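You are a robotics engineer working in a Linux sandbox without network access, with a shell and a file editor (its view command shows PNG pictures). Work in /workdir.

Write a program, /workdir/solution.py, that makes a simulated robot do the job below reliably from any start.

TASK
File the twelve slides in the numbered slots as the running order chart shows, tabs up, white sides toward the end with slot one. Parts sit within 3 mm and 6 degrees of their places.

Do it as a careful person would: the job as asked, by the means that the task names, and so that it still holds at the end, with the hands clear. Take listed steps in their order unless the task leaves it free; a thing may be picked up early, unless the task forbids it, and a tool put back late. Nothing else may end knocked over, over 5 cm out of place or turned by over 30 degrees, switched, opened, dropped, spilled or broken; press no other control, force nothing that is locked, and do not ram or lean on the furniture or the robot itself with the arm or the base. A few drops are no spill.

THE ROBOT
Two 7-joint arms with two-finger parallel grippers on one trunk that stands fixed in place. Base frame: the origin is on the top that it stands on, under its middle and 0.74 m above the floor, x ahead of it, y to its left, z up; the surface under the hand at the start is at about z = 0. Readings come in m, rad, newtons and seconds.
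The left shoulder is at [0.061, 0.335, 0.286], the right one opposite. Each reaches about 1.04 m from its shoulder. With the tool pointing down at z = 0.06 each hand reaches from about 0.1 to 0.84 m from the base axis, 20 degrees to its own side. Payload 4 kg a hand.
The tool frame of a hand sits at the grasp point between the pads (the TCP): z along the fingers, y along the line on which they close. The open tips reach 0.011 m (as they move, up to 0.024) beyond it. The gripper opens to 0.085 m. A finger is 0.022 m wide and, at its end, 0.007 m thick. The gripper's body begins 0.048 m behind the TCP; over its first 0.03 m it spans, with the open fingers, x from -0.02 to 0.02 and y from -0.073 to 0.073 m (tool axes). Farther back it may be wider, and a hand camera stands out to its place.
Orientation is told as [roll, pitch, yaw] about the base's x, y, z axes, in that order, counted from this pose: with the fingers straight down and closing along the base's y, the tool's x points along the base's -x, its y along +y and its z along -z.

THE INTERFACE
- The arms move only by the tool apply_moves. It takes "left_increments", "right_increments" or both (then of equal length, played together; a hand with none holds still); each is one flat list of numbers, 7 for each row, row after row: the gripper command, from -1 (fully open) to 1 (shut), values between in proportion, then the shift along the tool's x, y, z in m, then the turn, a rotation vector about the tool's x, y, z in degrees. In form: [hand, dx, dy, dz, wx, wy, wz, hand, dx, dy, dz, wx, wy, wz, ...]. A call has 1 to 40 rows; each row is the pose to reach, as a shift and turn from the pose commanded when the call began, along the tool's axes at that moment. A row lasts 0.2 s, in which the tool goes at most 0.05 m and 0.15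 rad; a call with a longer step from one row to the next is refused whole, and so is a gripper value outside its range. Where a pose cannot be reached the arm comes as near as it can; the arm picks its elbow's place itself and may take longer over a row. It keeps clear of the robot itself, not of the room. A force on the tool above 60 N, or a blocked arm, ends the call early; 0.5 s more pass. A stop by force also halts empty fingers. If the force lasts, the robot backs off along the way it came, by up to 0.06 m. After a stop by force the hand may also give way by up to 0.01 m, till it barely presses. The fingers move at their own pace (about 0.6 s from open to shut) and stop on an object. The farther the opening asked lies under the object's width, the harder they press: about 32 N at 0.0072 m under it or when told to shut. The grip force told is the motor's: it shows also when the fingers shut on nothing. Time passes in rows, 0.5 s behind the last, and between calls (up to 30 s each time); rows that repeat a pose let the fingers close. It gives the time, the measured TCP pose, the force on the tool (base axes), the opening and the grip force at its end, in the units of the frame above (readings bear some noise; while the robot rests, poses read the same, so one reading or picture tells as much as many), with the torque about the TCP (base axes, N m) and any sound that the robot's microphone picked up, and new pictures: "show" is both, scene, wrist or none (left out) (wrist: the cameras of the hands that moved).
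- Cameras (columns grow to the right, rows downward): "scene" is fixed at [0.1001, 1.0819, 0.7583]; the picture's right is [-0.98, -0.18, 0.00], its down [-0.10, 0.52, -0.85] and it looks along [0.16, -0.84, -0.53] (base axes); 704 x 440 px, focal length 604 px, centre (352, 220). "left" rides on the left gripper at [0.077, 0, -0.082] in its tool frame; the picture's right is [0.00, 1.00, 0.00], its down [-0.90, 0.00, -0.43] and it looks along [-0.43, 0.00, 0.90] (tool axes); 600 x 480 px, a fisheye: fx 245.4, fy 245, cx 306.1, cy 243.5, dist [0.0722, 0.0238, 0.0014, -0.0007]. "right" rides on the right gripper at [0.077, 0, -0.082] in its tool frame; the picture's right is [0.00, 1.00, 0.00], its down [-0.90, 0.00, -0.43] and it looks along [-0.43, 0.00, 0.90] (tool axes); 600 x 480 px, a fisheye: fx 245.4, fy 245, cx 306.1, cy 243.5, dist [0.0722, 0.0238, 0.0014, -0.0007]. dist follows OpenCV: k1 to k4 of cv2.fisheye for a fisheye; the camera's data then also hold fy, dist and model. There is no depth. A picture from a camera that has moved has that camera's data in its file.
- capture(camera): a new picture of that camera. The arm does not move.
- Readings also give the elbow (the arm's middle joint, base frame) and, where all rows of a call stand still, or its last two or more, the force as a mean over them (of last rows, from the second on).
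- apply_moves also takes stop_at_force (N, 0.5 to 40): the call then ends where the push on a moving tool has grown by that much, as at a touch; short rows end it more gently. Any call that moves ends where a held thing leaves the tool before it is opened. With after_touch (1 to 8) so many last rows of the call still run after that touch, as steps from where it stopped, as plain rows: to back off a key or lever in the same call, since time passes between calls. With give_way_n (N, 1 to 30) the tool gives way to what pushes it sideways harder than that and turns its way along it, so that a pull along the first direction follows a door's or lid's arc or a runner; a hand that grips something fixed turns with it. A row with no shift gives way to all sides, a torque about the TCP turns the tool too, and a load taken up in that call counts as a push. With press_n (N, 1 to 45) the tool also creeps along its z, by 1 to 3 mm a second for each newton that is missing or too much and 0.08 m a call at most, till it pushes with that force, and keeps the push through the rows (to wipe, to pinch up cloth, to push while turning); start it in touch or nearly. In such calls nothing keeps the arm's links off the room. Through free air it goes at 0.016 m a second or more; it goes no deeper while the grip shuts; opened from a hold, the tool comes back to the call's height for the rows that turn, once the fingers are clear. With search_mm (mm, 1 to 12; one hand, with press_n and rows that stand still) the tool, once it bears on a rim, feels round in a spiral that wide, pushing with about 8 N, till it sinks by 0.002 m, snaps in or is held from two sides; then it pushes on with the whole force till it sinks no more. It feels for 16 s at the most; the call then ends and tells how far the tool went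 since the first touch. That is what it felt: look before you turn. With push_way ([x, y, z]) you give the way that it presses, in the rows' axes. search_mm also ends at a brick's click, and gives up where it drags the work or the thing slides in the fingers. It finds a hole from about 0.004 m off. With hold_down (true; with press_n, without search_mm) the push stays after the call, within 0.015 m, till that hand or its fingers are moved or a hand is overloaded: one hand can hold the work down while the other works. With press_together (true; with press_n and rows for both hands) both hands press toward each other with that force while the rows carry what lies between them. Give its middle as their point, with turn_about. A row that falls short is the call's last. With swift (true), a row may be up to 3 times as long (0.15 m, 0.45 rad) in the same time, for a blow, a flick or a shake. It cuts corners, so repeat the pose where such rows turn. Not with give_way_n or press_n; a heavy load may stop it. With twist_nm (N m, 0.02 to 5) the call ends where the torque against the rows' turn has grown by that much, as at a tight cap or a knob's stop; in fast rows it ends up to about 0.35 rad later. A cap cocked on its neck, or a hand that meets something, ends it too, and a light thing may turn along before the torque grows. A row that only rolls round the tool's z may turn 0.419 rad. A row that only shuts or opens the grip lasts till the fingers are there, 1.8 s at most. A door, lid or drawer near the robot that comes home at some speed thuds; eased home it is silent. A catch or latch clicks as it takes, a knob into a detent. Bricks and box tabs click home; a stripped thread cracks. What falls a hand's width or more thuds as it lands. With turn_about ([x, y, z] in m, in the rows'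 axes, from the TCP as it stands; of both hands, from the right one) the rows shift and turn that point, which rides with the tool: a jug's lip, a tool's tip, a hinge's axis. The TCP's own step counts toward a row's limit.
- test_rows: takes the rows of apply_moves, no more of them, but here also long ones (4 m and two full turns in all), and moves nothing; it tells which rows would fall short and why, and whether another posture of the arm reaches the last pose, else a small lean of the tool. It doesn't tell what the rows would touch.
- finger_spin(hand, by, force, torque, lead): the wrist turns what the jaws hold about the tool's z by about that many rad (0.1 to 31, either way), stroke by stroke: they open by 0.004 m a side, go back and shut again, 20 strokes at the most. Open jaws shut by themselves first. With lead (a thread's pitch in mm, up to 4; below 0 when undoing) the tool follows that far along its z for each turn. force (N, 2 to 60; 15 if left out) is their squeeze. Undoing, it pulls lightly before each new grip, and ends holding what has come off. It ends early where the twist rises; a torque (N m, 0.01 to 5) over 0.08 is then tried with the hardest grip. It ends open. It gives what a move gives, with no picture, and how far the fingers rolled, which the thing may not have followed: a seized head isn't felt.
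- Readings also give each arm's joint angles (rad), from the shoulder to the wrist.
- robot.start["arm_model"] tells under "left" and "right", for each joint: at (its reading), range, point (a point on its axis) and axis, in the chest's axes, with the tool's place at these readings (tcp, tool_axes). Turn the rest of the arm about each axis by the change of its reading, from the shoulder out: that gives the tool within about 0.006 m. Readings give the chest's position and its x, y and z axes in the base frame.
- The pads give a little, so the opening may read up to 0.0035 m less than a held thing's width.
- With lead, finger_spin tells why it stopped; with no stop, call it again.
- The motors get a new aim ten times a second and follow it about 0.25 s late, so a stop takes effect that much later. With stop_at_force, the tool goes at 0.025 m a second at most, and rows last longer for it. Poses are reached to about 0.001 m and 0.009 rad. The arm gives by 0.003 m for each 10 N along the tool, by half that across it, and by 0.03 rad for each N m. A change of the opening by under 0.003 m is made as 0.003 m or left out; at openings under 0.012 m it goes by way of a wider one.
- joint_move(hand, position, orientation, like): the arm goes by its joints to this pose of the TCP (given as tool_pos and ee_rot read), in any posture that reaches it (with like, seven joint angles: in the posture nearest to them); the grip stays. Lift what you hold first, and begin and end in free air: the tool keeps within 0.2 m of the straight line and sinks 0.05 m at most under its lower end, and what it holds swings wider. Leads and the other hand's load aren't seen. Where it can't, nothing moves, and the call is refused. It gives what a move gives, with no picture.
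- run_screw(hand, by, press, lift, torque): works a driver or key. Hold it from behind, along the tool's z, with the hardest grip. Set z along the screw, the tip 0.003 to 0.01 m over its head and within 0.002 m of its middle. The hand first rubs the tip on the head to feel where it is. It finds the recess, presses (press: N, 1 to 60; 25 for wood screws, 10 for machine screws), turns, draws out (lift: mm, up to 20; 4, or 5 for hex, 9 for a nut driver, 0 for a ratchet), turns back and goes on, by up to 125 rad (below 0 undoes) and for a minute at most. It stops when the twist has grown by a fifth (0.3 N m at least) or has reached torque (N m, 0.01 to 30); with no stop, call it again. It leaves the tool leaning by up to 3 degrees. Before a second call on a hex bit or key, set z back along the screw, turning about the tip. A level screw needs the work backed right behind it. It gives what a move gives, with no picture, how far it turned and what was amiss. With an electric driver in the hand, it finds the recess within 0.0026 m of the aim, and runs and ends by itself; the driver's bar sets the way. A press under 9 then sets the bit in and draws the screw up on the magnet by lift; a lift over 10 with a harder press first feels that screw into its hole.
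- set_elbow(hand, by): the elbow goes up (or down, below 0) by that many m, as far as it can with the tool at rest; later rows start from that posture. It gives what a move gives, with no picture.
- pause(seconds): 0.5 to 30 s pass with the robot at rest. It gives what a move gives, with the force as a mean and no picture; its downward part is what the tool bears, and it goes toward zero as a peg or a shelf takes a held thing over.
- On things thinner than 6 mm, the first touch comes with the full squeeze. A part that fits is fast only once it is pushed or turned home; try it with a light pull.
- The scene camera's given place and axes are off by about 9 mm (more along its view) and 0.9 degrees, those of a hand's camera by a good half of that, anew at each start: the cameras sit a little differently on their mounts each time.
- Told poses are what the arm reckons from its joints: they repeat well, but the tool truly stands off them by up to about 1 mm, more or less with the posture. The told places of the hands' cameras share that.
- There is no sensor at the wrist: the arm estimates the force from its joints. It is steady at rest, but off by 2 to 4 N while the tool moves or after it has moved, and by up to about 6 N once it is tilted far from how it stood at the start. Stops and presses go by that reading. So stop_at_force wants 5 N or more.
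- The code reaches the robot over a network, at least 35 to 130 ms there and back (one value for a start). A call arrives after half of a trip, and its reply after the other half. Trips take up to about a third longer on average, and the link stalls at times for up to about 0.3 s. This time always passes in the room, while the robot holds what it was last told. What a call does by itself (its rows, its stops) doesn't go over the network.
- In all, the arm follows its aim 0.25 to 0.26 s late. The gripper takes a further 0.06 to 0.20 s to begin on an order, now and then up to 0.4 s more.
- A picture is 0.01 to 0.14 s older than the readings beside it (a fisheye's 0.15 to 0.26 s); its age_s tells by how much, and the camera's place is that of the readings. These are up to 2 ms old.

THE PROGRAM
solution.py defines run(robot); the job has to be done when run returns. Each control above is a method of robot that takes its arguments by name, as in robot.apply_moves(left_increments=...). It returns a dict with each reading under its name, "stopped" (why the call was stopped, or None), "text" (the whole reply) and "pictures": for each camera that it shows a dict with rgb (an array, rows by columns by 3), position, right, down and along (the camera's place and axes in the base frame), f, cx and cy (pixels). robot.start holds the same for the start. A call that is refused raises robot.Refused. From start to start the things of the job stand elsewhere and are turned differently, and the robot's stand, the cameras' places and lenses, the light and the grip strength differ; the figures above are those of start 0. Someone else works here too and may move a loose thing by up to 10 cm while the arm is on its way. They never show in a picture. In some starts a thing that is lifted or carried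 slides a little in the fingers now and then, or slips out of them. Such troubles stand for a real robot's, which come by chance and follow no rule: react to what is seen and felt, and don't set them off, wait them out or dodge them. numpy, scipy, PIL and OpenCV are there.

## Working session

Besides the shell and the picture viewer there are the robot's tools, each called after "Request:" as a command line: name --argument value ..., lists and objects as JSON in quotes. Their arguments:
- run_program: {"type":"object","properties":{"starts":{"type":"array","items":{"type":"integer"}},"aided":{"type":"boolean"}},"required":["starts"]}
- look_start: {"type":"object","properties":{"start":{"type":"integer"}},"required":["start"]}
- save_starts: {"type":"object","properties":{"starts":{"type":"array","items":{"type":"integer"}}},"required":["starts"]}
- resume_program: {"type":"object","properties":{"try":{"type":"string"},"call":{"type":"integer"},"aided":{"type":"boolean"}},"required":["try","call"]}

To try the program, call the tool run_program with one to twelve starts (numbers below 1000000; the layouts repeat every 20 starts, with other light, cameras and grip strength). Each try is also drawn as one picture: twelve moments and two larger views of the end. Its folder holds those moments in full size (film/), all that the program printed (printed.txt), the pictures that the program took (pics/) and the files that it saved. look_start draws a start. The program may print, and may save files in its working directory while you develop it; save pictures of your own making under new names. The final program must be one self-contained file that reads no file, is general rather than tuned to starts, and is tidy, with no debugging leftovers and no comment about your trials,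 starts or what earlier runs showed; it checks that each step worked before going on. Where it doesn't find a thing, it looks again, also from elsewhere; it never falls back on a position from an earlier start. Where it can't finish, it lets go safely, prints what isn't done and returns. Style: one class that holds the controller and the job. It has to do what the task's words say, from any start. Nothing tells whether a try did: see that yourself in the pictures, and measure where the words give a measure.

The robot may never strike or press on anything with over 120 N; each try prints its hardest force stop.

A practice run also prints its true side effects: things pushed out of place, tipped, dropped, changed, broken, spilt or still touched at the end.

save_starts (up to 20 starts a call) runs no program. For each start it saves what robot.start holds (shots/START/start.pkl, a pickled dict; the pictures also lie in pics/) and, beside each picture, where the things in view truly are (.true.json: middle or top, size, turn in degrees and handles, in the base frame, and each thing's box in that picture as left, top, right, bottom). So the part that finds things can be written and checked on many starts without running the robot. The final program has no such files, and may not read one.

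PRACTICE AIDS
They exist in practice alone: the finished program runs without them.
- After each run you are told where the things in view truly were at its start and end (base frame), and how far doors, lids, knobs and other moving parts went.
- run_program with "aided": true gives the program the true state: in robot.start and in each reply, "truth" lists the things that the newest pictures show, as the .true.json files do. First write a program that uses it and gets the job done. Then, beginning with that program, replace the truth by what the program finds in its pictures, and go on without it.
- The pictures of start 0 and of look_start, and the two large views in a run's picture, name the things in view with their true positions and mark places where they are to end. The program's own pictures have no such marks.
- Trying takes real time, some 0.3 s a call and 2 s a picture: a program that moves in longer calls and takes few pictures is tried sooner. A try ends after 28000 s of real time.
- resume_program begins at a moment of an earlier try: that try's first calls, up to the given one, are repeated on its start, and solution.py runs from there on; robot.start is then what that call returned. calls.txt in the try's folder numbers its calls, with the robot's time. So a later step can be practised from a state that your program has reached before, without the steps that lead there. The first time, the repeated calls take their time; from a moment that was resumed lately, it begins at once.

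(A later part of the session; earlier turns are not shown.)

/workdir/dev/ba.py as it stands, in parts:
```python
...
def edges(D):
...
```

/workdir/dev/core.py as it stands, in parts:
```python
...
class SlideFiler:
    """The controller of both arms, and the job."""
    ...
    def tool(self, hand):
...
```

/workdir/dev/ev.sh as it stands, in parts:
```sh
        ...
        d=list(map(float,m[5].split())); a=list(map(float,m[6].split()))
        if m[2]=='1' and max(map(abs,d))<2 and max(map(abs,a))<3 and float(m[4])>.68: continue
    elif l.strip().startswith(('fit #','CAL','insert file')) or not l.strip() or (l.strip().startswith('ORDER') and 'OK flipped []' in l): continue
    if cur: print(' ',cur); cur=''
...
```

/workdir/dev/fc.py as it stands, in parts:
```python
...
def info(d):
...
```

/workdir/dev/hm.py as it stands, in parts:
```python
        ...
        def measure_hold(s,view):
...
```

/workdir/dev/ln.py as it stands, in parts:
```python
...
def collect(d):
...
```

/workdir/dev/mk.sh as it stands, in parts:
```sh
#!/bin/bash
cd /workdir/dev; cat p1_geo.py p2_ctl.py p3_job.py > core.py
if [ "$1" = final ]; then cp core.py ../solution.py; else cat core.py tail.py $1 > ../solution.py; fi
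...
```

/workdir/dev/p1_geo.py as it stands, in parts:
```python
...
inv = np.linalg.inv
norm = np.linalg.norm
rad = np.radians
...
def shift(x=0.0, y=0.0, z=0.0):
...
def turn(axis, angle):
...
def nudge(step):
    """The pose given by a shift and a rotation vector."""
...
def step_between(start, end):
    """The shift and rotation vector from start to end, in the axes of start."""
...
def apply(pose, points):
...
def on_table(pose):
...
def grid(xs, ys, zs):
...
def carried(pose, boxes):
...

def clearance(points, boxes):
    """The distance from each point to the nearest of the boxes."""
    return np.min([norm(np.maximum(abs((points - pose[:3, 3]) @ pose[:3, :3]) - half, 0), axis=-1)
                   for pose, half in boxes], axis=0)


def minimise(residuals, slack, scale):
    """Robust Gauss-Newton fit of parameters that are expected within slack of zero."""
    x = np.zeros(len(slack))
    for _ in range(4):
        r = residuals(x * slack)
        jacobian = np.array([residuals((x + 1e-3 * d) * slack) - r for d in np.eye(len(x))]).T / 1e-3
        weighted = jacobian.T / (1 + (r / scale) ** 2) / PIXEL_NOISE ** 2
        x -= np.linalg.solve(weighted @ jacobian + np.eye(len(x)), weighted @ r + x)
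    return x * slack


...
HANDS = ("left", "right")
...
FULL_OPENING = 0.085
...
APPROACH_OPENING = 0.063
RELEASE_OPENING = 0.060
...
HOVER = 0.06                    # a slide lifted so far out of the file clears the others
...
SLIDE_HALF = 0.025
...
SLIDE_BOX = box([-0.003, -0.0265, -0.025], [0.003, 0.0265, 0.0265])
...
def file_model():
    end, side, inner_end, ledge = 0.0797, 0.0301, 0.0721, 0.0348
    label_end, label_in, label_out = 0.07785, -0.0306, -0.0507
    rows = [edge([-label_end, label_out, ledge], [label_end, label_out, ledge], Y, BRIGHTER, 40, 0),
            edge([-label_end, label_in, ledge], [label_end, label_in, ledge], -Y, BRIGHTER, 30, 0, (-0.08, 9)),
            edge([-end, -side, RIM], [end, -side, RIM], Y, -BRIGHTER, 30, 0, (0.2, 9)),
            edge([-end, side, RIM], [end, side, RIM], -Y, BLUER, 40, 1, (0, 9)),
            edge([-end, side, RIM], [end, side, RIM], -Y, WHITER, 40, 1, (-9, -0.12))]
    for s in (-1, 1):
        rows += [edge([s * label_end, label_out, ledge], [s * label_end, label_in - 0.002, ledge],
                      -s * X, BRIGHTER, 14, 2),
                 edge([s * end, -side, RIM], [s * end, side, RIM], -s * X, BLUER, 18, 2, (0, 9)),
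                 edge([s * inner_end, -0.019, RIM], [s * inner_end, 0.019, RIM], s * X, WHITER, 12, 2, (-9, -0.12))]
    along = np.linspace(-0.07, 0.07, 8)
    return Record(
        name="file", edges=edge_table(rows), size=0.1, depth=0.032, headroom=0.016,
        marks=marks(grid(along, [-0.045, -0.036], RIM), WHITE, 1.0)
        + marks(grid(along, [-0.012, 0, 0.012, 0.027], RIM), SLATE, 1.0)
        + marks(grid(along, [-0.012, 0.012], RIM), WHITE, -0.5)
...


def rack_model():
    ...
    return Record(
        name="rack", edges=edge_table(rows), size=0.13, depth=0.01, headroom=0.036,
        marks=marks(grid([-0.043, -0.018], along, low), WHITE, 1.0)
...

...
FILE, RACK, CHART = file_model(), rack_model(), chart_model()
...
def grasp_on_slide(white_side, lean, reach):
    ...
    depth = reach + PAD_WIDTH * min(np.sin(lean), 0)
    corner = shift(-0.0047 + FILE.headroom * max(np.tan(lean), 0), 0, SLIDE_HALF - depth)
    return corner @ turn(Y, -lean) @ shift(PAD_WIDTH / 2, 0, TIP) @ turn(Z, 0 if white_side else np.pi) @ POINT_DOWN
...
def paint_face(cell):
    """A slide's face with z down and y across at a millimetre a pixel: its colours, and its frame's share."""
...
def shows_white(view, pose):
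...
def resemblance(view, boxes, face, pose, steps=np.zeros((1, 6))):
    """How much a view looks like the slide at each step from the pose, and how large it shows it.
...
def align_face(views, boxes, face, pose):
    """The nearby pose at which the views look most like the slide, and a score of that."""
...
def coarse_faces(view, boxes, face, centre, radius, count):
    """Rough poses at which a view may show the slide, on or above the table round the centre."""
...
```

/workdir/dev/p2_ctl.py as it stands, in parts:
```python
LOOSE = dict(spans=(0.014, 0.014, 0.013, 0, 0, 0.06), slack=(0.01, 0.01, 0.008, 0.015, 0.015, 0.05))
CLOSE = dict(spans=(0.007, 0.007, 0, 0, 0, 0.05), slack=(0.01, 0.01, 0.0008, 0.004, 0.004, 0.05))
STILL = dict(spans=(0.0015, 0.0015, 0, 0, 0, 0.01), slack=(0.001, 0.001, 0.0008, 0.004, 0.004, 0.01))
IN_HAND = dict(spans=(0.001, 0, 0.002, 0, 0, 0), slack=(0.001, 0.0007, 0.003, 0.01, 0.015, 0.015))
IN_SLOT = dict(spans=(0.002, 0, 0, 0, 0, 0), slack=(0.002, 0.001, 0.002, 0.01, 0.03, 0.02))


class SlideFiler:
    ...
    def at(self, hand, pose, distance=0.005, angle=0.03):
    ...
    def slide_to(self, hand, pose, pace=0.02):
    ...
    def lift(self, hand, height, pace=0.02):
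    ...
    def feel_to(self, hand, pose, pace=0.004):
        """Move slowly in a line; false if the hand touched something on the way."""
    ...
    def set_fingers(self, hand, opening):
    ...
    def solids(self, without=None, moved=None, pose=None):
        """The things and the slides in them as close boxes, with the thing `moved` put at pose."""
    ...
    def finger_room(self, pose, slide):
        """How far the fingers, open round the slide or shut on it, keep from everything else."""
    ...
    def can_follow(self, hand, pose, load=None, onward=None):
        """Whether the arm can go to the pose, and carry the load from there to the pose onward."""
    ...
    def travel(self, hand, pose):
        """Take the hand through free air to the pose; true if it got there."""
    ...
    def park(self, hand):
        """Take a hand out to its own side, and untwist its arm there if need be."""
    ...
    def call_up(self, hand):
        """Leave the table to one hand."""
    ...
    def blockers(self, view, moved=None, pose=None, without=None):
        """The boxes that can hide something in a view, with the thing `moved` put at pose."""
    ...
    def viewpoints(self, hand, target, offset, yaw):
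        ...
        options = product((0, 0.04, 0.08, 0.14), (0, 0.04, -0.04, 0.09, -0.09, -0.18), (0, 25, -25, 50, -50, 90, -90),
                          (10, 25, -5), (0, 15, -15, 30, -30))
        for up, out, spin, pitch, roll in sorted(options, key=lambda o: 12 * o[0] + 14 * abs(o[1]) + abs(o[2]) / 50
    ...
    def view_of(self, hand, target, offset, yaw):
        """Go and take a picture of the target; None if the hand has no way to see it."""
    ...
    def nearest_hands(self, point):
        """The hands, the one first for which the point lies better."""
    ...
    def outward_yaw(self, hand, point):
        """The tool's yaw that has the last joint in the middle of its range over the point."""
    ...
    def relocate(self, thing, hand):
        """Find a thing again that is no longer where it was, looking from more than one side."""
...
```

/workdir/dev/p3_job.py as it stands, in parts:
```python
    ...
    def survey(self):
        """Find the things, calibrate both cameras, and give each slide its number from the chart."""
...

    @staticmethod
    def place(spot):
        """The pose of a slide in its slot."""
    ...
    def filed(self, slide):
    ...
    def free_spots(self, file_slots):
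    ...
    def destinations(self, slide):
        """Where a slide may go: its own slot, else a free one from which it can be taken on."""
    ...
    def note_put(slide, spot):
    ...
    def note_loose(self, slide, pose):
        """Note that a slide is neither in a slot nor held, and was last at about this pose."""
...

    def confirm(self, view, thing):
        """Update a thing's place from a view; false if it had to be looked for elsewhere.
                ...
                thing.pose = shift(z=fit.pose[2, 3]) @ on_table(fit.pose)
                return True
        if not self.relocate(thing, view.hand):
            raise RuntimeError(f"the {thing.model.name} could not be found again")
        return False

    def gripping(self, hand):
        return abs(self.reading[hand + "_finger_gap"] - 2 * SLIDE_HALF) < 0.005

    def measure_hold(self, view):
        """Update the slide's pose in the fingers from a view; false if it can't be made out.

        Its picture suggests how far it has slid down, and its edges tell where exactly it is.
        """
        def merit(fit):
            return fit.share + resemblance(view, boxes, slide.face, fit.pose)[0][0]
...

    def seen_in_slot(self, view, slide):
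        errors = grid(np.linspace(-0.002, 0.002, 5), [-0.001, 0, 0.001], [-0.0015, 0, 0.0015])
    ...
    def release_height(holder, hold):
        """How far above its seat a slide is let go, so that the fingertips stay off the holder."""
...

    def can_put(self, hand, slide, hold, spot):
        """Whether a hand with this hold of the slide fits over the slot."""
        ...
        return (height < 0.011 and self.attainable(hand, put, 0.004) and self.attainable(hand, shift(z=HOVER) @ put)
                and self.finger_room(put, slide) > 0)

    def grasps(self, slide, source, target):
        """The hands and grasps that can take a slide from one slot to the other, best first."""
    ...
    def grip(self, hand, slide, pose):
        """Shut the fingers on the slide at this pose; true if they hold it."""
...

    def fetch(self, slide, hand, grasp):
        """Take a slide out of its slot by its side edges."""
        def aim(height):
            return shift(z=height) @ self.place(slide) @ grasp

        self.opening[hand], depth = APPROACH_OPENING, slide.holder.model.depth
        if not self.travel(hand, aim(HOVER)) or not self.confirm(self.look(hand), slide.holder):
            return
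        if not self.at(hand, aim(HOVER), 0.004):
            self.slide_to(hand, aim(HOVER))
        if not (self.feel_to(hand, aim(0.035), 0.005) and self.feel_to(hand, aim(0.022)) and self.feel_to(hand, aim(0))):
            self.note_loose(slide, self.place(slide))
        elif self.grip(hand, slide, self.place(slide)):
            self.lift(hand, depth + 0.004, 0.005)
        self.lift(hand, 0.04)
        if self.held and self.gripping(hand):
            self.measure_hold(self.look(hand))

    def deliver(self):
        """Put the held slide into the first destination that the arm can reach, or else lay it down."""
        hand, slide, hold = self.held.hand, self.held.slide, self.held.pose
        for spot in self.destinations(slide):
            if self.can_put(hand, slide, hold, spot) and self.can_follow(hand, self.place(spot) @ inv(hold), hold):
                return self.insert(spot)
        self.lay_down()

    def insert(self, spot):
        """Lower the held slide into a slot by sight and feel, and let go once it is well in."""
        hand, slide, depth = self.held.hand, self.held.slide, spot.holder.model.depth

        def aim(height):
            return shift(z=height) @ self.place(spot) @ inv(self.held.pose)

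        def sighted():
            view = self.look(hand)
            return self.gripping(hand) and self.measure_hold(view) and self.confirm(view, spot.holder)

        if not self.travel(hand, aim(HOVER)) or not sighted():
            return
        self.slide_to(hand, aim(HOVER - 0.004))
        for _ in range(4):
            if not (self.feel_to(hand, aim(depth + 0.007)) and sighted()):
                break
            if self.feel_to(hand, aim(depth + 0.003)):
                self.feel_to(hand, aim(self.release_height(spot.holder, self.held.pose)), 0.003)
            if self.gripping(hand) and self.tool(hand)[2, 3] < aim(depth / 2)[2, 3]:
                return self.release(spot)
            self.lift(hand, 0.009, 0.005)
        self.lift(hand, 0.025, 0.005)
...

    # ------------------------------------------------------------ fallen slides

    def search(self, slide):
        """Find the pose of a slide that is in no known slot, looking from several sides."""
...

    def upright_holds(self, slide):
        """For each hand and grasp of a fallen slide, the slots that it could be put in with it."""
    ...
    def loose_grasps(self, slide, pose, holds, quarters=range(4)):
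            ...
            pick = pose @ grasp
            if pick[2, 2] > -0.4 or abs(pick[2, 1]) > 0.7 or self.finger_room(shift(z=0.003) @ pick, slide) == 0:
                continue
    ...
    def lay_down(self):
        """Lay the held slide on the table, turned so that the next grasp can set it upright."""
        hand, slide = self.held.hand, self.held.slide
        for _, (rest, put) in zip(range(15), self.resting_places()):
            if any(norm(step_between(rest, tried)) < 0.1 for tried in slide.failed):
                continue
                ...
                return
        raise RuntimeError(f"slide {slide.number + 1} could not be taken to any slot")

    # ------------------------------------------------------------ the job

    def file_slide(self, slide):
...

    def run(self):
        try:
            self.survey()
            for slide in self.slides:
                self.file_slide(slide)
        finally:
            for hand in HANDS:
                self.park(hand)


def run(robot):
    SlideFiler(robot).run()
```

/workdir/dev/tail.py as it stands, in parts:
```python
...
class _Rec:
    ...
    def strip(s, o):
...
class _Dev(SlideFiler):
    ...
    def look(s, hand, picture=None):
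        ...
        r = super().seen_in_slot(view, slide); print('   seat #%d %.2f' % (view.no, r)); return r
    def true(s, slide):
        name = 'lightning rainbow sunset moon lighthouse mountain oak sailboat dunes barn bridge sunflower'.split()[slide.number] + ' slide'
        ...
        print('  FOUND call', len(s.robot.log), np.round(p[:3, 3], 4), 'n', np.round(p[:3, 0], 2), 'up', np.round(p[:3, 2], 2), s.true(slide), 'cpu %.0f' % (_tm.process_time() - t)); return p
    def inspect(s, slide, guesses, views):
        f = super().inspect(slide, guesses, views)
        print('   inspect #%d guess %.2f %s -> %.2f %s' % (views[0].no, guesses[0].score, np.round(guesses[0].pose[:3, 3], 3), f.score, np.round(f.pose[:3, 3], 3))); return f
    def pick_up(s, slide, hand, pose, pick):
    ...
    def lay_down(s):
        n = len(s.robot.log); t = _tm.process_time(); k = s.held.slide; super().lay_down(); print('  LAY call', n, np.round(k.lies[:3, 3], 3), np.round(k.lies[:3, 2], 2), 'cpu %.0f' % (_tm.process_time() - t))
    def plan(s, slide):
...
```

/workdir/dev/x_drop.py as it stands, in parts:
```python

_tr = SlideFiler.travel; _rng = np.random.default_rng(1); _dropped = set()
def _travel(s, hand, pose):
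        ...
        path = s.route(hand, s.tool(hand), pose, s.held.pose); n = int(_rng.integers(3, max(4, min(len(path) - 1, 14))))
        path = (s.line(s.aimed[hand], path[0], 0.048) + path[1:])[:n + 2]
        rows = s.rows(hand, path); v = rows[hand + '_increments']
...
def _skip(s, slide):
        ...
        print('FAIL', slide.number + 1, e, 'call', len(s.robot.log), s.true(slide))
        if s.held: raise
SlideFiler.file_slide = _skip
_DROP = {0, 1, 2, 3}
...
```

```bash
cat /tmp/bash_jobs.1000/47f15a9aa16e/stdout
```

```text
013_start11 201 7 file dark size 0.15 lean 2.0 true 0 score 0.90 upright 0.85
013_start14 56 1 rack dark size 0.37 lean -5.0 true 0 score 0.49 upright 0.44
013_start14 134 4 file dark size 0.19 lean 2.0 true 0 score 0.92 upright 0.79
013_start14 244 9 file dark size 0.21 lean 2.0 true 0 score 0.93 upright 0.91
013_start15 235 8 file white size 0.07 lean 4.0 true 0 score 0.84 upright 0.83
013_start16 246 9 file dark size 0.15 lean 2.0 true 0 score 0.93 upright 0.87
013_start17 54 1 rack dark size 0.37 lean -1.0 true 0 score 0.63 upright 0.61
013_start17 183 6 file dark size 0.16 lean 2.0 true 0 score 0.84 upright 0.73
013_start17 293 11 file white size 0.05 lean 4.0 true 0 score 0.79 upright 0.69
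013_start18 47 1 rack dark size 0.58 lean -2.0 true 0 score 0.62 upright 0.58
013_start18 132 4 file dark size 0.15 lean 2.0 true 0 score 0.79 upright 0.56
013_start18 178 6 file white size 0.07 lean 5.0 true 0 score 0.80 upright 0.68
013_start18 223 8 file dark size 0.19 lean 2.0 true 0 score 0.86 upright 0.80
013_start19 116 3 file white size 0.05 lean 7.0 true 0 score 0.90 upright 0.84
013_start19 185 6 file white size 0.05 lean 6.0 true 0 score 0.91 upright 0.80
013_start19 242 8 file white size 0.05 lean 5.0 true 0 score 0.90 upright 0.77
013_start19 307 12 rack dark size 0.39 lean 2.0 true 0 score 0.77 upright 0.73
013_start22 74 2 rack white size 0.32 lean -1.0 true 0 score 0.68 upright 0.67
013_start22 196 5 file dark size 0.22 lean -2.0 true 0 score 0.95 upright 0.94
013_start22 241 6 file white size 0.07 lean 5.0 true 0 score 0.75 upright 0.70
013_start22 263 7 file white size 0.06 lean 6.0 true 0 score 0.91 upright 0.74
013_start22 313 9 file dark size 0.24 lean -2.0 true 0 score 0.92 upright 0.91
013_start26 184 7 rack white size 0.15 lean 0.0 true 0 score 0.50 upright 0.50
013_start26 203 7 file white size 0.07 lean 0.0 true 0 score 0.60 upright 0.60
013_start26 297 11 rack dark size 0.35 lean -3.0 true 3 score 0.85 upright 0.57
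013_start26 301 11 rack dark size 0.38 lean -3.0 true 3 score 0.85 upright 0.59
014_start0 200 2 rack white size 0.66 lean -2.0 true 0 score 0.87 upright 0.85
014_start0 287 3 file white size 0.05 lean 7.0 true 0 score 0.83 upright 0.78
014_start0 330 4 rack white size 0.73 lean 5.0 true 8 score 0.91 upright 0.77
014_start0 333 4 rack white size 0.30 lean 7.0 true 8 score 0.88 upright 0.55
014_start0 411 4 file white size 0.06 lean 5.0 true 0 score 0.87 upright 0.75
264 [0.37121212 0.85399692 0.01637074] [1.42969218 0.06965332 0.04194908]
```

```bash
cd /workdir/dev; cat > ln2.py <<'E'
from ln import *
R={k:[] for k in('own','prev','empty','wrong','prevgone')}; errs=N.grid(np.linspace(-0.002, 0.002, 5), [-0.001, 0, 0.001], [-0.0015, 0, 0.0015]); errs=np.c_[errs,0*errs]
for d in sys.argv[1:]:
    cells,white,V=info(d); F=[N.paint_face(c) for c in cells]
    for v,pose,boxes,t,k,name,depth in collect(d):
        if name!='file' or k<1 or abs(np.array(t['centre'])-pose[:3,3]).max()>.004: continue
        v.image=cv2.GaussianBlur(np.asarray(cv2.imdecode(v.png,1),np.float32),(0,0),0.6); v.white=white[v.hand]
        def f(p,face,b):
            s,size=N.resemblance(v,b,face,p,errs); return s.max(),size,N.shows_white(v,p)
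        prev=pose@N.shift(-.009); own=N.carried(pose,[N.SLIDE_BOX]); b2=[b for b in boxes if np.linalg.norm(b[0][:3,3]-prev[:3,3])>.004]+own
        R['own'].append(f(pose,F[k],boxes)); R['prev'].append(f(prev,F[k-1],b2)); R['empty'].append(f(pose@N.shift(.009),F[(k+1)%12],boxes+own)); R['wrong'].append(f(pose,F[(k+1)%12],boxes))
for k,r in R.items():
    if r:
      r=np.array(r)
      for w in (0,1): q=r[r[:,2]==w]; print(k,'white' if w else 'dark',len(q),np.percentile(q[:,0],[0,2,10,50,90,100]).round(2),'size',np.percentile(q[:,1],[0,10,50]).round(2))
E
python3 ln2.py $(cd ../runs; ls -d 013* | grep -v start28)
```

```text
own dark 97 [0.74 0.77 0.81 0.9  0.95 0.97] size [0.09 0.15 0.15]
own white 13 [0.6  0.64 0.8  0.86 0.91 0.92] size [0.05 0.05 0.07]
prev dark 97 [-0.03  0.    0.    0.63  0.82  0.91] size [0.   0.   0.05]
prev white 13 [0.6  0.65 0.81 0.87 0.93 0.94] size [0.05 0.05 0.06]
empty dark 97 [-0.26 -0.17  0.    0.12  0.35  0.47] size [0.08 0.13 0.14]
empty white 13 [0.   0.07 0.33 0.54 0.6  0.66] size [0.   0.05 0.05]
wrong dark 97 [-0.16 -0.14 -0.06  0.3   0.69  0.85] size [0.09 0.15 0.15]
wrong white 13 [0.55 0.57 0.61 0.71 0.81 0.87] size [0.05 0.05 0.07]
```

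```bash
cd /workdir/dev; cat > h4.py <<'E'
from fc import *
import hm
E=[]
for d in sys.argv[1:]:
    cells,white,V=info(d); j=N.SlideFiler.__new__(N.SlideFiler); last=None
    for v,p0,boxes,t,k,key in hm.collect(d):
        v.image=cv2.GaussianBlur(np.asarray(cv2.imdecode(v.png,1),np.float32),(0,0),0.6); v.white=white[v.hand]
        if key!=last: j.held=N.Record(slide=N.Record(face=N.paint_face(cells[k])),pose=p0); last=key
        j.blockers=lambda view,without=None: boxes
        v.fits=[]; j.measure_hold(v); P=N.apply(N.inv(j.held.pose),N.FINGERS); P=P[(abs(P[:,1])<.026)&(P[:,2]<.0265)]
        if len(P): E.append((P[:,0].min()*1000,N.shows_white(v,v.tool@p0)))
E=np.array(E)
for w in (0,1): q=E[E[:,1]==w,0]; print(w,len(q),q.mean().round(2),q.std().round(2),np.sort(q)[:8].round(1),np.sort(q)[-5:].round(1))
E
python3 h4.py $(cd ../runs; ls -d 013* | grep -v start28)
```

```text
0 317 -5.13 0.72 [-7.1 -7.  -7.  -6.9 -6.9 -6.8 -6.8 -6.8] [-3.4 -3.4 -3.3 -3.1 -2.8]
1 60 -5.07 0.42 [-6.2 -6.1 -5.6 -5.6 -5.6 -5.6 -5.6 -5.5] [-4.4 -4.4 -4.3 -4.2 -4.2]
```

```bash
cd /workdir/dev; cp p1_geo.py p2_ctl.py p3_job.py old/ ; python3 - <<'E'
def sub(s,a,b):
    assert s.count(a)==1,(s.count(a),a); return s.replace(a,b)
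def block(s,a,b,new):
    i=s.index(a); j=s.index(b,i); return s[:i]+new+s[j:]
s=open('p1_geo.py').read()
s=block(s,'def clearance(','def minimise','''def clearance(points, boxes):
    """The distance from each point to the nearest of the boxes; below zero inside one."""
    beyond = np.array([abs((points - pose[:3, 3]) @ pose[:3, :3]) - half for pose, half in boxes])
    return (norm(np.maximum(beyond, 0), axis=-1) + np.minimum(beyond.max(-1), 0)).min(0)


''')
s=sub(s,'shift(-0.0047 +','shift(-0.0042 +')
s=sub(s,'depth=0.032, headroom=0.016,','depth=0.032, headroom=0.016, play=rad(3),')
s=sub(s,'depth=0.01, headroom=0.036,','depth=0.01, headroom=0.036, play=rad(9),')
open('p1_geo.py','w').write(s)

s=open('p2_ctl.py').read()
s=sub(s,'IN_SLOT = dict(spans=(0.002, 0, 0, 0, 0, 0), slack=(0.002, 0.001, 0.002, 0.01, 0.03, 0.02))\n','')
s=sub(s,'(10, 25, -5), (0, 15','(10, 25, -5, -20), (0, 15')
open('p2_ctl.py','w').write(s)

s=open('p3_job.py').read()
s=block(s,'    def confirm(','    def gripping','''    def track(self, view, thing):
        """Update a thing's place from a view; false if it doesn't show there.

        A few edges do to show that the thing is still there, but it takes more to move it.
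        """
        unmoved = False
        for ranges in (STILL, CLOSE, LOOSE):
            fit = self.fit(view, thing, ranges)
            near = norm(fit.pose[:2, 3] - thing.pose[:2, 3]) < 0.002
            if fit.share > 0.85 and (near or fit.pinned > 0.75 and len(fit.matches.points) > 35):
                thing.pose = shift(z=fit.pose[2, 3]) @ on_table(fit.pose)
                return True
            unmoved |= near and fit.share > 0.7 and fit.pinned > 0.55
        return unmoved

    def confirm(self, view, thing):
        """Track a thing, or else look for it elsewhere and return false."""
        if self.track(view, thing):
            return True
        if not self.relocate(thing, view.hand):
            raise RuntimeError(f"the {thing.model.name} could not be found again")
        return False

''')
s=block(s,'    def seen_in_slot','    @staticmethod\n    def release_height','''    def seated(self, view, slide):
        """A slide's pose in its slot, where it may lean, and how much the view looks like it there."""
        model = slide.holder.model
        steps = np.array([[(SLIDE_HALF - model.depth / 2) * lean, aside, 0, 0, lean, 0]
                          for lean in np.arange(-9, 10) / 9 * model.play for aside in (-0.001, 0, 0.001)])
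        scores, _ = resemblance(view, self.blockers(view, without=slide), slide.face, self.place(slide), steps)
        step = steps[np.argmax(scores + 0.1 * (steps[:, 4] == 0))]
        return Record(pose=self.place(slide) @ nudge(step * [1, 0, 1, 1, 1, 1]), score=scores.max())

''')
s=sub(s,'def can_put(self, hand, slide, hold, spot):','def can_put(self, hand, slide, hold, spot, margin=0.0):')
s=sub(s,'self.finger_room(put, slide) > 0)','self.finger_room(put, slide) > margin)')
s=sub(s,'    def grasps(self, slide, source','''    def held_fits(self, spot):
        return self.can_put(self.held.hand, self.held.slide, self.held.pose, spot, -0.0008)

    def grasps(self, slide, source''')
s=block(s,'    def fetch(','    # ------------------------------------------------------------ fallen','''    def fetch(self, slide, hand, grasp):
        """Take a slide out of its slot by its side edges."""
        def aim(height):
            return shift(z=height) @ seat @ grasp

        seat, depth = self.place(slide), slide.holder.model.depth
        self.opening[hand] = APPROACH_OPENING
        if not self.travel(hand, aim(HOVER)):
            return
        view = self.look(hand)
        if not self.confirm(view, slide.holder):
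            return
        seat = self.seated(view, slide).pose
        if not self.at(hand, aim(HOVER), 0.004):
            self.slide_to(hand, aim(HOVER))
        if not (self.feel_to(hand, aim(0.035), 0.005) and self.feel_to(hand, aim(0.022)) and self.feel_to(hand, aim(0))):
            self.note_loose(slide, seat)
        elif self.grip(hand, slide, seat):
            self.lift(hand, depth + 0.004, 0.005)
        self.lift(hand, 0.04)
        if self.held and self.gripping(hand):
            self.measure_hold(self.look(hand))

    def deliver(self):
        """Put the held slide into the first destination that the arm can reach, or else lay it down."""
        hand, hold = self.held.hand, self.held.pose
        for spot in self.destinations(self.held.slide):
            if self.held_fits(spot) and self.can_follow(hand, self.place(spot) @ inv(hold), hold):
                return self.insert(spot)
        if not self.lay_down():
            raise RuntimeError(f"slide {self.held.slide.number + 1} could not be taken to any slot")

    def insert(self, spot):
        """Lower the held slide into a slot by sight and feel, and let go once it is well in."""
        def aim(height):
            return shift(z=height) @ self.place(spot) @ inv(self.held.pose)

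        def sighted(locate):
            view = self.look(hand)
            return self.gripping(hand) and self.measure_hold(view) and locate(view, spot.holder) and self.held_fits(spot)

        hand, depth = self.held.hand, spot.holder.model.depth
        if not self.travel(hand, aim(HOVER)) or not sighted(self.confirm):
            return
        self.slide_to(hand, aim(HOVER - 0.004))
        for _ in range(4):
            if not (self.feel_to(hand, aim(depth + 0.007)) and sighted(lambda *seen: self.track(*seen) or True)):
                break
            if self.feel_to(hand, aim(depth + 0.003)):
                self.feel_to(hand, aim(self.release_height(spot.holder, self.held.pose)), 0.003)
            if self.gripping(hand) and self.tool(hand)[2, 3] < aim(depth / 2)[2, 3]:
                return self.release(spot)
            self.lift(hand, 0.009, 0.005)
        self.lift(hand, 0.025, 0.005)

    def release(self, spot):
        """Let go of a slide in a slot, rise, and see that it sits there."""
        hand, slide = self.held.hand, self.held.slide
        self.set_fingers(hand, RELEASE_OPENING)
        self.held = None
        self.note_put(slide, spot)
        self.lift(hand, 0.025, 0.005)
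        self.lift(hand, HOVER - 0.025)
        view = self.look(hand)
        self.track(view, spot.holder)
        if self.seated(view, slide).score < 0.4:
            self.note_loose(slide, self.place(slide))

''')
s=sub(s,'''        def sighted(locate):
            view = self.look(hand)
            return self.gripping(hand) and self.measure_hold(view) and locate(view, spot.holder) and self.held_fits(spot)

        hand, depth = self.held.hand, spot.holder.model.depth
        if not self.travel(hand, aim(HOVER)) or not sighted(self.confirm):
            return
        self.slide_to(hand, aim(HOVER - 0.004))
        for _ in range(4):
            if not (self.feel_to(hand, aim(depth + 0.007)) and sighted(lambda *seen: self.track(*seen) or True)):
                break
''','''        def sighted():
            view = self.look(hand)
            return self.gripping(hand) and self.measure_hold(view) and self.held_fits(spot) and view

        hand, depth = self.held.hand, spot.holder.model.depth
        view = self.travel(hand, aim(HOVER)) and sighted()
        if not view or not self.confirm(view, spot.holder):
            return
        self.slide_to(hand, aim(HOVER - 0.004))
        for _ in range(4):
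            view = self.feel_to(hand, aim(depth + 0.007)) and sighted()
            if not view:
                break
            self.track(view, spot.holder)
''')
s=block(s,'    def search(','    def upright_holds','''    def views_round(self, centre):
        """Views from above a point and then from rings round it, each with the point that it is aimed at."""
        first = self.outward_yaw(self.nearest_hands(centre)[0], centre)
        for radius, spins in ((0.06, [0]), (0.16, [135, -135, 45, -45]), (0.3, range(-160, 180, 45)), (0.13, [90, 0, -90])):
            for yaw in first + rad(spins):
                aside = min(radius, 0.16)
                target = centre + apply(turn(Z, yaw), [aside - radius, 0, 0])
                hand = self.nearest_hands(target)[0]
                self.call_up(hand)
                self.opening[hand] = FULL_OPENING
                view = self.view_of(hand, target, apply(turn(Z, yaw), [-aside, 0, 0.3 - aside / 2]), yaw)
                if view:
                    yield view, target

    def search(self, slide):
        """Find the pose of a slide that is in no known slot."""
        boxes, views = self.solids(), []
        others = [part for other in self.slides if other.holder for part in carried(self.place(other), [SLIDE_BOX])]
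        ruled_out = self.body + carried(self.chart.pose, CHART.solids) + others
        slots = [self.place(spot) for spot in self.free_spots(range(len(FILE.slots)))]
        for view, target in self.views_round(slide.lies[:3, 3] * [1, 1, 0]):
            views = [view] + views[:3]
            poses = coarse_faces(view, ruled_out, slide.face, target, 0.24, 10)
            poses += sorted(slots, key=lambda pose: -resemblance(view, boxes, slide.face, pose)[0][0])[:3]
            guesses = sorted((align_face(views, boxes, slide.face, pose) for pose in poses), key=lambda g: -g.score)
            found = guesses[0].score > 0.58 and self.inspect(slide, guesses, view)
            if found and found.score > 0.7:
                return found.pose
        raise RuntimeError(f"slide {slide.number + 1} could not be found")

    def inspect(self, slide, guesses, view):
        """Look closely from two sides at the best of a view's guesses of a slide's pose, and improve it."""
        best = guesses[0].pose
        normal = best[:3, 0] * (-1 if shows_white(view, best) else 1)
        hand = self.nearest_hands(best[:3, 3])[0]
        self.call_up(hand)
        facing = np.arctan2(-normal[1], -normal[0]) if normal[2] < 0.9 else self.outward_yaw(hand, best[:3, 3])
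        close = [self.view_of(hand, best[:3, 3], apply(turn(Z, yaw), [-0.12, 0, 0.17]), yaw)
                 for yaw in (facing + rad(35), facing - rad(35))]
        views = [view, *filter(None, close)]
        fits = [align_face(views, self.solids(), slide.face, guess.pose) for guess in guesses
                if norm(guess.pose[:3, 3] - best[:3, 3]) < 0.04]
        return align_face(views, self.solids(), slide.face, max(fits, key=lambda fit: fit.score).pose)

''')
s=sub(s,'@ pick, slide) == 0:','@ pick, slide) < 0:')
s=sub(s,'''                return
        raise RuntimeError(f"slide {slide.number + 1} could not be taken to any slot")
''','''                return True
        return False

    def let_go(self):
        """Lay down a slide that is still held, or at least lower it onto what is beneath."""
        if self.held and self.gripping(self.held.hand):
            self.lay_down()
        if self.held and self.gripping(self.held.hand):
            hand = self.held.hand
            self.feel_to(hand, shift(z=0.02 - self.tool(hand)[2, 3]) @ self.tool(hand))
            self.set_fingers(hand, APPROACH_OPENING)
            self.lift(hand, 0.08)
        self.held = None
''')
s=sub(s,'turned so that the next grasp can set it upright."""','turned so that the next grasp can set it upright.\n\n        False if there is no place for that.\n        """')
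s=block(s,'    def run(self):','def run(robot)','''    def run(self):
        try:
            self.survey()
            for slide in self.slides:
                self.file_slide(slide)
            print("All twelve slides are filed.")
        except (RuntimeError, self.robot.Refused) as trouble:
            left = [slide.number + 1 for slide in self.slides if not self.filed(slide)]
            print(f"The job is not done: {trouble}. Slides not filed: {left or 'all'}.")
        finally:
            self.let_go()
            for hand in HANDS:
                self.park(hand)


''')
open('p3_job.py','w').write(s)
s=open('tail.py').read()
s=block(s,'    def seen_in_slot','    def true','''    def seated(s, view, slide):
        r = super().seated(view, slide); print('   seat #%d %.2f lean %.0f' % (view.no, r.score, np.degrees(step_between(s.place(slide), r.pose)[4]))); return r
''')
s=sub(s,'def inspect(s, slide, guesses, views):\n        f = super().inspect(slide, guesses, views)','def inspect(s, slide, guesses, view):\n        f = super().inspect(slide, guesses, view)').replace('views[0].no','view.no')
s=sub(s,"super().lay_down(); print('  LAY call', n, np.round(k.lies[:3, 3], 3), np.round(k.lies[:3, 2], 2), 'cpu %.0f' % (_tm.process_time() - t))","r = super().lay_down(); print('  LAY call', n, r, np.round(k.lies[:3, 3], 3), np.round(k.lies[:3, 2], 2), 'cpu %.0f' % (_tm.process_time() - t)); return r")
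open('tail.py','w').write(s)
s=open('ev.sh').read()
s=sub(s,"    elif l.strip()","    elif re.match(r'\\s+seat #\\d+ (0\\.[6-9]\\d|1.00) lean -?0',l): continue\n    elif l.strip()").replace('float(m[4])>.68','float(m[4])+float(m[3])>1.3')
open('ev.sh','w').write(s)
s=open('x_drop.py').read()
s=s.replace("default_rng(1)","default_rng(_SEED)").replace("_tr = ","_SEED = 1\n_tr = ").replace("[:n + 2]","[:n + 1]").replace("        if s.held: raise\n","        raise\n")
open('x_drop.py','w').write(s)
E
./mk.sh x_drop.py; cat x_drop.py | head -8
```

```text
_SEED = 1
_tr = SlideFiler.travel; _rng = np.random.default_rng(_SEED); _dropped = set()
def _travel(s, hand, pose):
    if s.held and s.held.slide.number not in _dropped and s.held.slide.number in _DROP:
        _dropped.add(s.held.slide.number)
        path = s.route(hand, s.tool(hand), pose, s.held.pose); n = int(_rng.integers(3, max(4, min(len(path) - 1, 14))))
        path = (s.line(s.aimed[hand], path[0], 0.048) + path[1:])[:n + 1]
```

Request:
run_program --starts '[1,2,8,5]' --aided true

```text
start 1: the program ran to its end; ended at 697 s after 337 calls; force stops 0; side effects: none; picture: runs/015_start1/film.png
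truly, at the start (base frame, m): slide file middle [0.371, 0.091, 0.019], turned 23.0 degrees; lightning slide middle [0.273, -0.202, 0.031], turned -87.0 degrees; rainbow slide middle [0.323, 0.234, 0.031], turned -64.0 degrees; sunset slide middle [0.337, -0.199, 0.055], turned -87.0 degrees; moon slide middle [0.345, 0.336, 0.055], turned -64.0 degrees; lighthouse slide middle [0.252, 0.382, 0.031], turned -64.0 degrees; mountain slide middle [0.333, -0.117, 0.055], turned -87.0 degrees; oak slide middle [0.38, 0.262, 0.055], turned -64.0 degrees; sailboat slide middle [0.341, -0.281, 0.055], turned -87.0 degrees; dunes slide middle [0.287, 0.308, 0.031], turned -64.0 degrees; barn slide middle [0.269, -0.12, 0.031], turned -87.0 degrees; bridge slide middle [0.309, 0.41, 0.055], turned -64.0 degrees; sunflower slide middle [0.277, -0.284, 0.031], turned -87.0 degrees; running order chart middle [0.625, -0.066, 0.133], turned -90.0 degrees; viewing rack middle [0.305, -0.2, 0.02], turned -87.0 degrees; pen pot middle [0.69, -0.45, 0.049], turned -90.0 degrees
truly, at the end (base frame, m): slide file middle [0.371, 0.091, 0.019], turned 23.0 degrees; lightning slide middle [0.305, 0.074, 0.031], turned -67.0 degrees; rainbow slide middle [0.313, 0.078, 0.031], turned -67.0 degrees; sunset slide middle [0.321, 0.081, 0.031], turned -67.0 degrees; moon slide middle [0.325, 0.084, 0.048], turned -81.0 degrees; lighthouse slide middle [0.252, 0.382, 0.031], turned -64.0 degrees; mountain slide middle [0.333, -0.117, 0.055], turned -87.0 degrees; oak slide middle [0.38, 0.262, 0.055], turned -64.0 degrees; sailboat slide middle [0.341, -0.281, 0.055], turned -87.0 degrees; dunes slide middle [0.287, 0.308, 0.031], turned -64.0 degrees; barn slide middle [0.269, -0.12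, 0.031], turned -87.0 degrees; bridge slide middle [0.309, 0.41, 0.055], turned -64.0 degrees; sunflower slide middle [0.278, -0.284, 0.031], turned -87.0 degrees; viewing rack middle [0.316, 0.322, 0.02], turned -64.0 degrees; running order chart middle [0.625, -0.066, 0.133], turned -90.0 degrees; viewing rack middle [0.305, -0.2, 0.02], turned -87.0 degrees

start 2: the program ran to its end; ended at 374 s after 179 calls; force stops 0; side effects: none; picture: runs/015_start2/film.png
truly, at the start (base frame, m): slide file middle [0.163, 0.189, 0.019], turned 22.0 degrees; lightning slide middle [0.35, -0.111, 0.031], turned -121.0 degrees; rainbow slide middle [0.354, 0.299, 0.031], turned -102.0 degrees; sunset slide middle [0.405, -0.144, 0.055], turned -121.0 degrees; moon slide middle [0.433, 0.366, 0.055], turned -102.0 degrees; lighthouse slide middle [0.388, 0.46, 0.031], turned -102.0 degrees; mountain slide middle [0.447, -0.074, 0.055], turned -121.0 degrees; oak slide middle [0.416, 0.286, 0.055], turned -102.0 degrees; sailboat slide middle [0.363, -0.215, 0.055], turned -121.0 degrees; dunes slide middle [0.371, 0.379, 0.031], turned -102.0 degrees; barn slide middle [0.393, -0.041, 0.031], turned -121.0 degrees; bridge slide middle [0.451, 0.446, 0.055], turned -102.0 degrees; sunflower slide middle [0.308, -0.181, 0.031], turned -121.0 degrees; viewing rack middle [0.378, -0.128, 0.02], turned -121.0 degrees; viewing rack middle [0.402, 0.373, 0.02], turned -102.0 degrees; running order chart middle [0.6, 0.084, 0.133], turned -90.0 degrees
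truly, at the end (base frame, m): slide file middle [0.163, 0.189, 0.019], turned 22.0 degrees; lightning slide middle [0.097, 0.174, 0.031], turned -68.0 degrees; rainbow slide middle [0.365, 0.328, 0.018], turned -103.0 degrees; sunset slide middle [0.405, -0.144, 0.055], turned -121.0 degrees; moon slide middle [0.433, 0.366, 0.055], turned -102.0 degrees; lighthouse slide middle [0.388, 0.46, 0.031], turned -102.0 degrees; mountain slide middle [0.447, -0.074, 0.055], turned -121.0 degrees; oak slide middle [0.416, 0.286, 0.055], turned -102.0 degrees; sailboat slide middle [0.363, -0.215, 0.055], turned -121.0 degrees; dunes slide middle [0.371, 0.38, 0.031], turned -102.0 degrees; barn slide middle [0.393, -0.041, 0.031], turned -121.0 degrees; bridge slide middle [0.451, 0.446, 0.055], turned -102.0 degrees; sunflower slide middle [0.308, -0.181, 0.031], turned -121.0 degrees; viewing rack middle [0.402, 0.373, 0.02], turned -102.0 degrees; running order chart middle [0.6, 0.084, 0.133], turned -90.0 degrees; magnifying glass middle [0.62, 0.54, 0.009], turned -70.0 degrees

start 8: the program ran to its end; ended at 135 s after 73 calls; force stops 0; side effects: none; picture: runs/015_start8/film.png
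truly, at the start (base frame, m): slide file middle [0.064, 0.151, 0.019], turned 81.0 degrees; lightning slide middle [0.13, -0.119, 0.031], turned -82.0 degrees; rainbow slide middle [0.277, 0.157, 0.031], turned -110.0 degrees; sunset slide middle [0.194, -0.11, 0.055], turned -82.0 degrees; moon slide middle [0.365, 0.213, 0.055], turned -110.0 degrees; lighthouse slide middle [0.332, 0.311, 0.031], turned -110.0 degrees; mountain slide middle [0.182, -0.029, 0.055], turned -82.0 degrees; oak slide middle [0.337, 0.135, 0.055], turned -110.0 degrees; sailboat slide middle [0.205, -0.191, 0.055], turned -82.0 degrees; dunes slide middle [0.304, 0.234, 0.031], turned -110.0 degrees; barn slide middle [0.118, -0.038, 0.031], turned -82.0 degrees; bridge slide middle [0.392, 0.29, 0.055], turned -110.0 degrees; sunflower slide middle [0.142, -0.2, 0.031], turned -82.0 degrees; running order chart middle [0.564, 0.074, 0.133], turned -94.0 degrees; magnifying glass middle [0.57, 0.49, 0.009], turned -70.0 degrees; viewing rack middle [0.335, 0.223, 0.02], turned -110.0 degrees
truly, at the end (base frame, m): slide file middle [0.064, 0.151, 0.019], turned 81.0 degrees; lightning slide middle [0.084, 0.04, 0.002], turned -100.0 degrees; rainbow slide middle [0.277, 0.157, 0.031], turned -110.0 degrees; sunset slide middle [0.193, -0.11, 0.055], turned -82.0 degrees; moon slide middle [0.365, 0.213, 0.055], turned -110.0 degrees; lighthouse slide middle [0.332, 0.311, 0.031], turned -110.0 degrees; mountain slide middle [0.182, -0.029, 0.055], turned -82.0 degrees; oak slide middle [0.337, 0.135, 0.055], turned -110.0 degrees; sailboat slide middle [0.205, -0.191, 0.055], turned -82.0 degrees; dunes slide middle [0.304, 0.234, 0.031], turned -110.0 degrees; barn slide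 middle [0.121, -0.037, 0.031], turned -82.0 degrees; bridge slide middle [0.392, 0.29, 0.055], turned -110.0 degrees; sunflower slide middle [0.142, -0.2, 0.031], turned -82.0 degrees; viewing rack middle [0.162, -0.114, 0.02], turned -82.0 degrees; viewing rack middle [0.335, 0.223, 0.02], turned -110.0 degrees

start 5: the program ran to its end; ended at 845 s after 376 calls; force stops 0; side effects: none; picture: runs/015_start5/film.png
truly, at the start (base frame, m): slide file middle [0.337, 0.117, 0.019], turned 119.0 degrees; lightning slide middle [0.187, -0.296, 0.031], turned -65.0 degrees; rainbow slide middle [0.207, 0.298, 0.031], turned -101.0 degrees; sunset slide middle [0.245, -0.269, 0.055], turned -65.0 degrees; moon slide middle [0.285, 0.366, 0.055], turned -101.0 degrees; lighthouse slide middle [0.239, 0.459, 0.031], turned -101.0 degrees; mountain slide middle [0.211, -0.194, 0.055], turned -65.0 degrees; oak slide middle [0.269, 0.286, 0.055], turned -101.0 degrees; sailboat slide middle [0.28, -0.343, 0.055], turned -65.0 degrees; dunes slide middle [0.223, 0.378, 0.031], turned -101.0 degrees; barn slide middle [0.153, -0.221, 0.031], turned -65.0 degrees; bridge slide middle [0.301, 0.446, 0.055], turned -101.0 degrees; sunflower slide middle [0.222, -0.37, 0.031], turned -65.0 degrees; running order chart middle [0.584, 0.066, 0.133], turned -78.0 degrees; pen pot middle [0.64, -0.45, 0.049], turned -90.0 degrees; viewing rack middle [0.216, -0.282, 0.02], turned -65.0 degrees
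truly, at the end (base frame, m): slide file middle [0.337, 0.117, 0.019], turned 119.0 degrees; lightning slide middle [0.359, 0.053, 0.031], turned 29.0 degrees; rainbow slide middle [0.355, 0.061, 0.031], turned 28.0 degrees; sunset slide middle [0.351, 0.069, 0.031], turned 29.0 degrees; moon slide middle [0.328, 0.111, 0.023], turned 29.0 degrees; lighthouse slide middle [0.238, 0.459, 0.031], turned -101.0 degrees; mountain slide middle [0.211, -0.194, 0.055], turned -65.0 degrees; oak slide middle [0.271, 0.285, 0.055], turned -101.0 degrees; sailboat slide middle [0.28, -0.343, 0.055], turned -65.0 degrees; dunes slide middle [0.222, 0.378, 0.031], turned -101.0 degrees; barn slide middle [0.153, -0.221, 0.031], turned -65.0 degrees; bridge slide middle [0.301, 0.446, 0.055], turned -101.0 degrees; sunflower slide middle [0.221, -0.37, 0.031], turned -65.0 degrees; running order chart middle [0.584, 0.066, 0.133], turned -78.0 degrees; viewing rack middle [0.254, 0.372, 0.02], turned -101.0 degrees; viewing rack middle [0.216, -0.282, 0.02], turned -65.0 degrees
```

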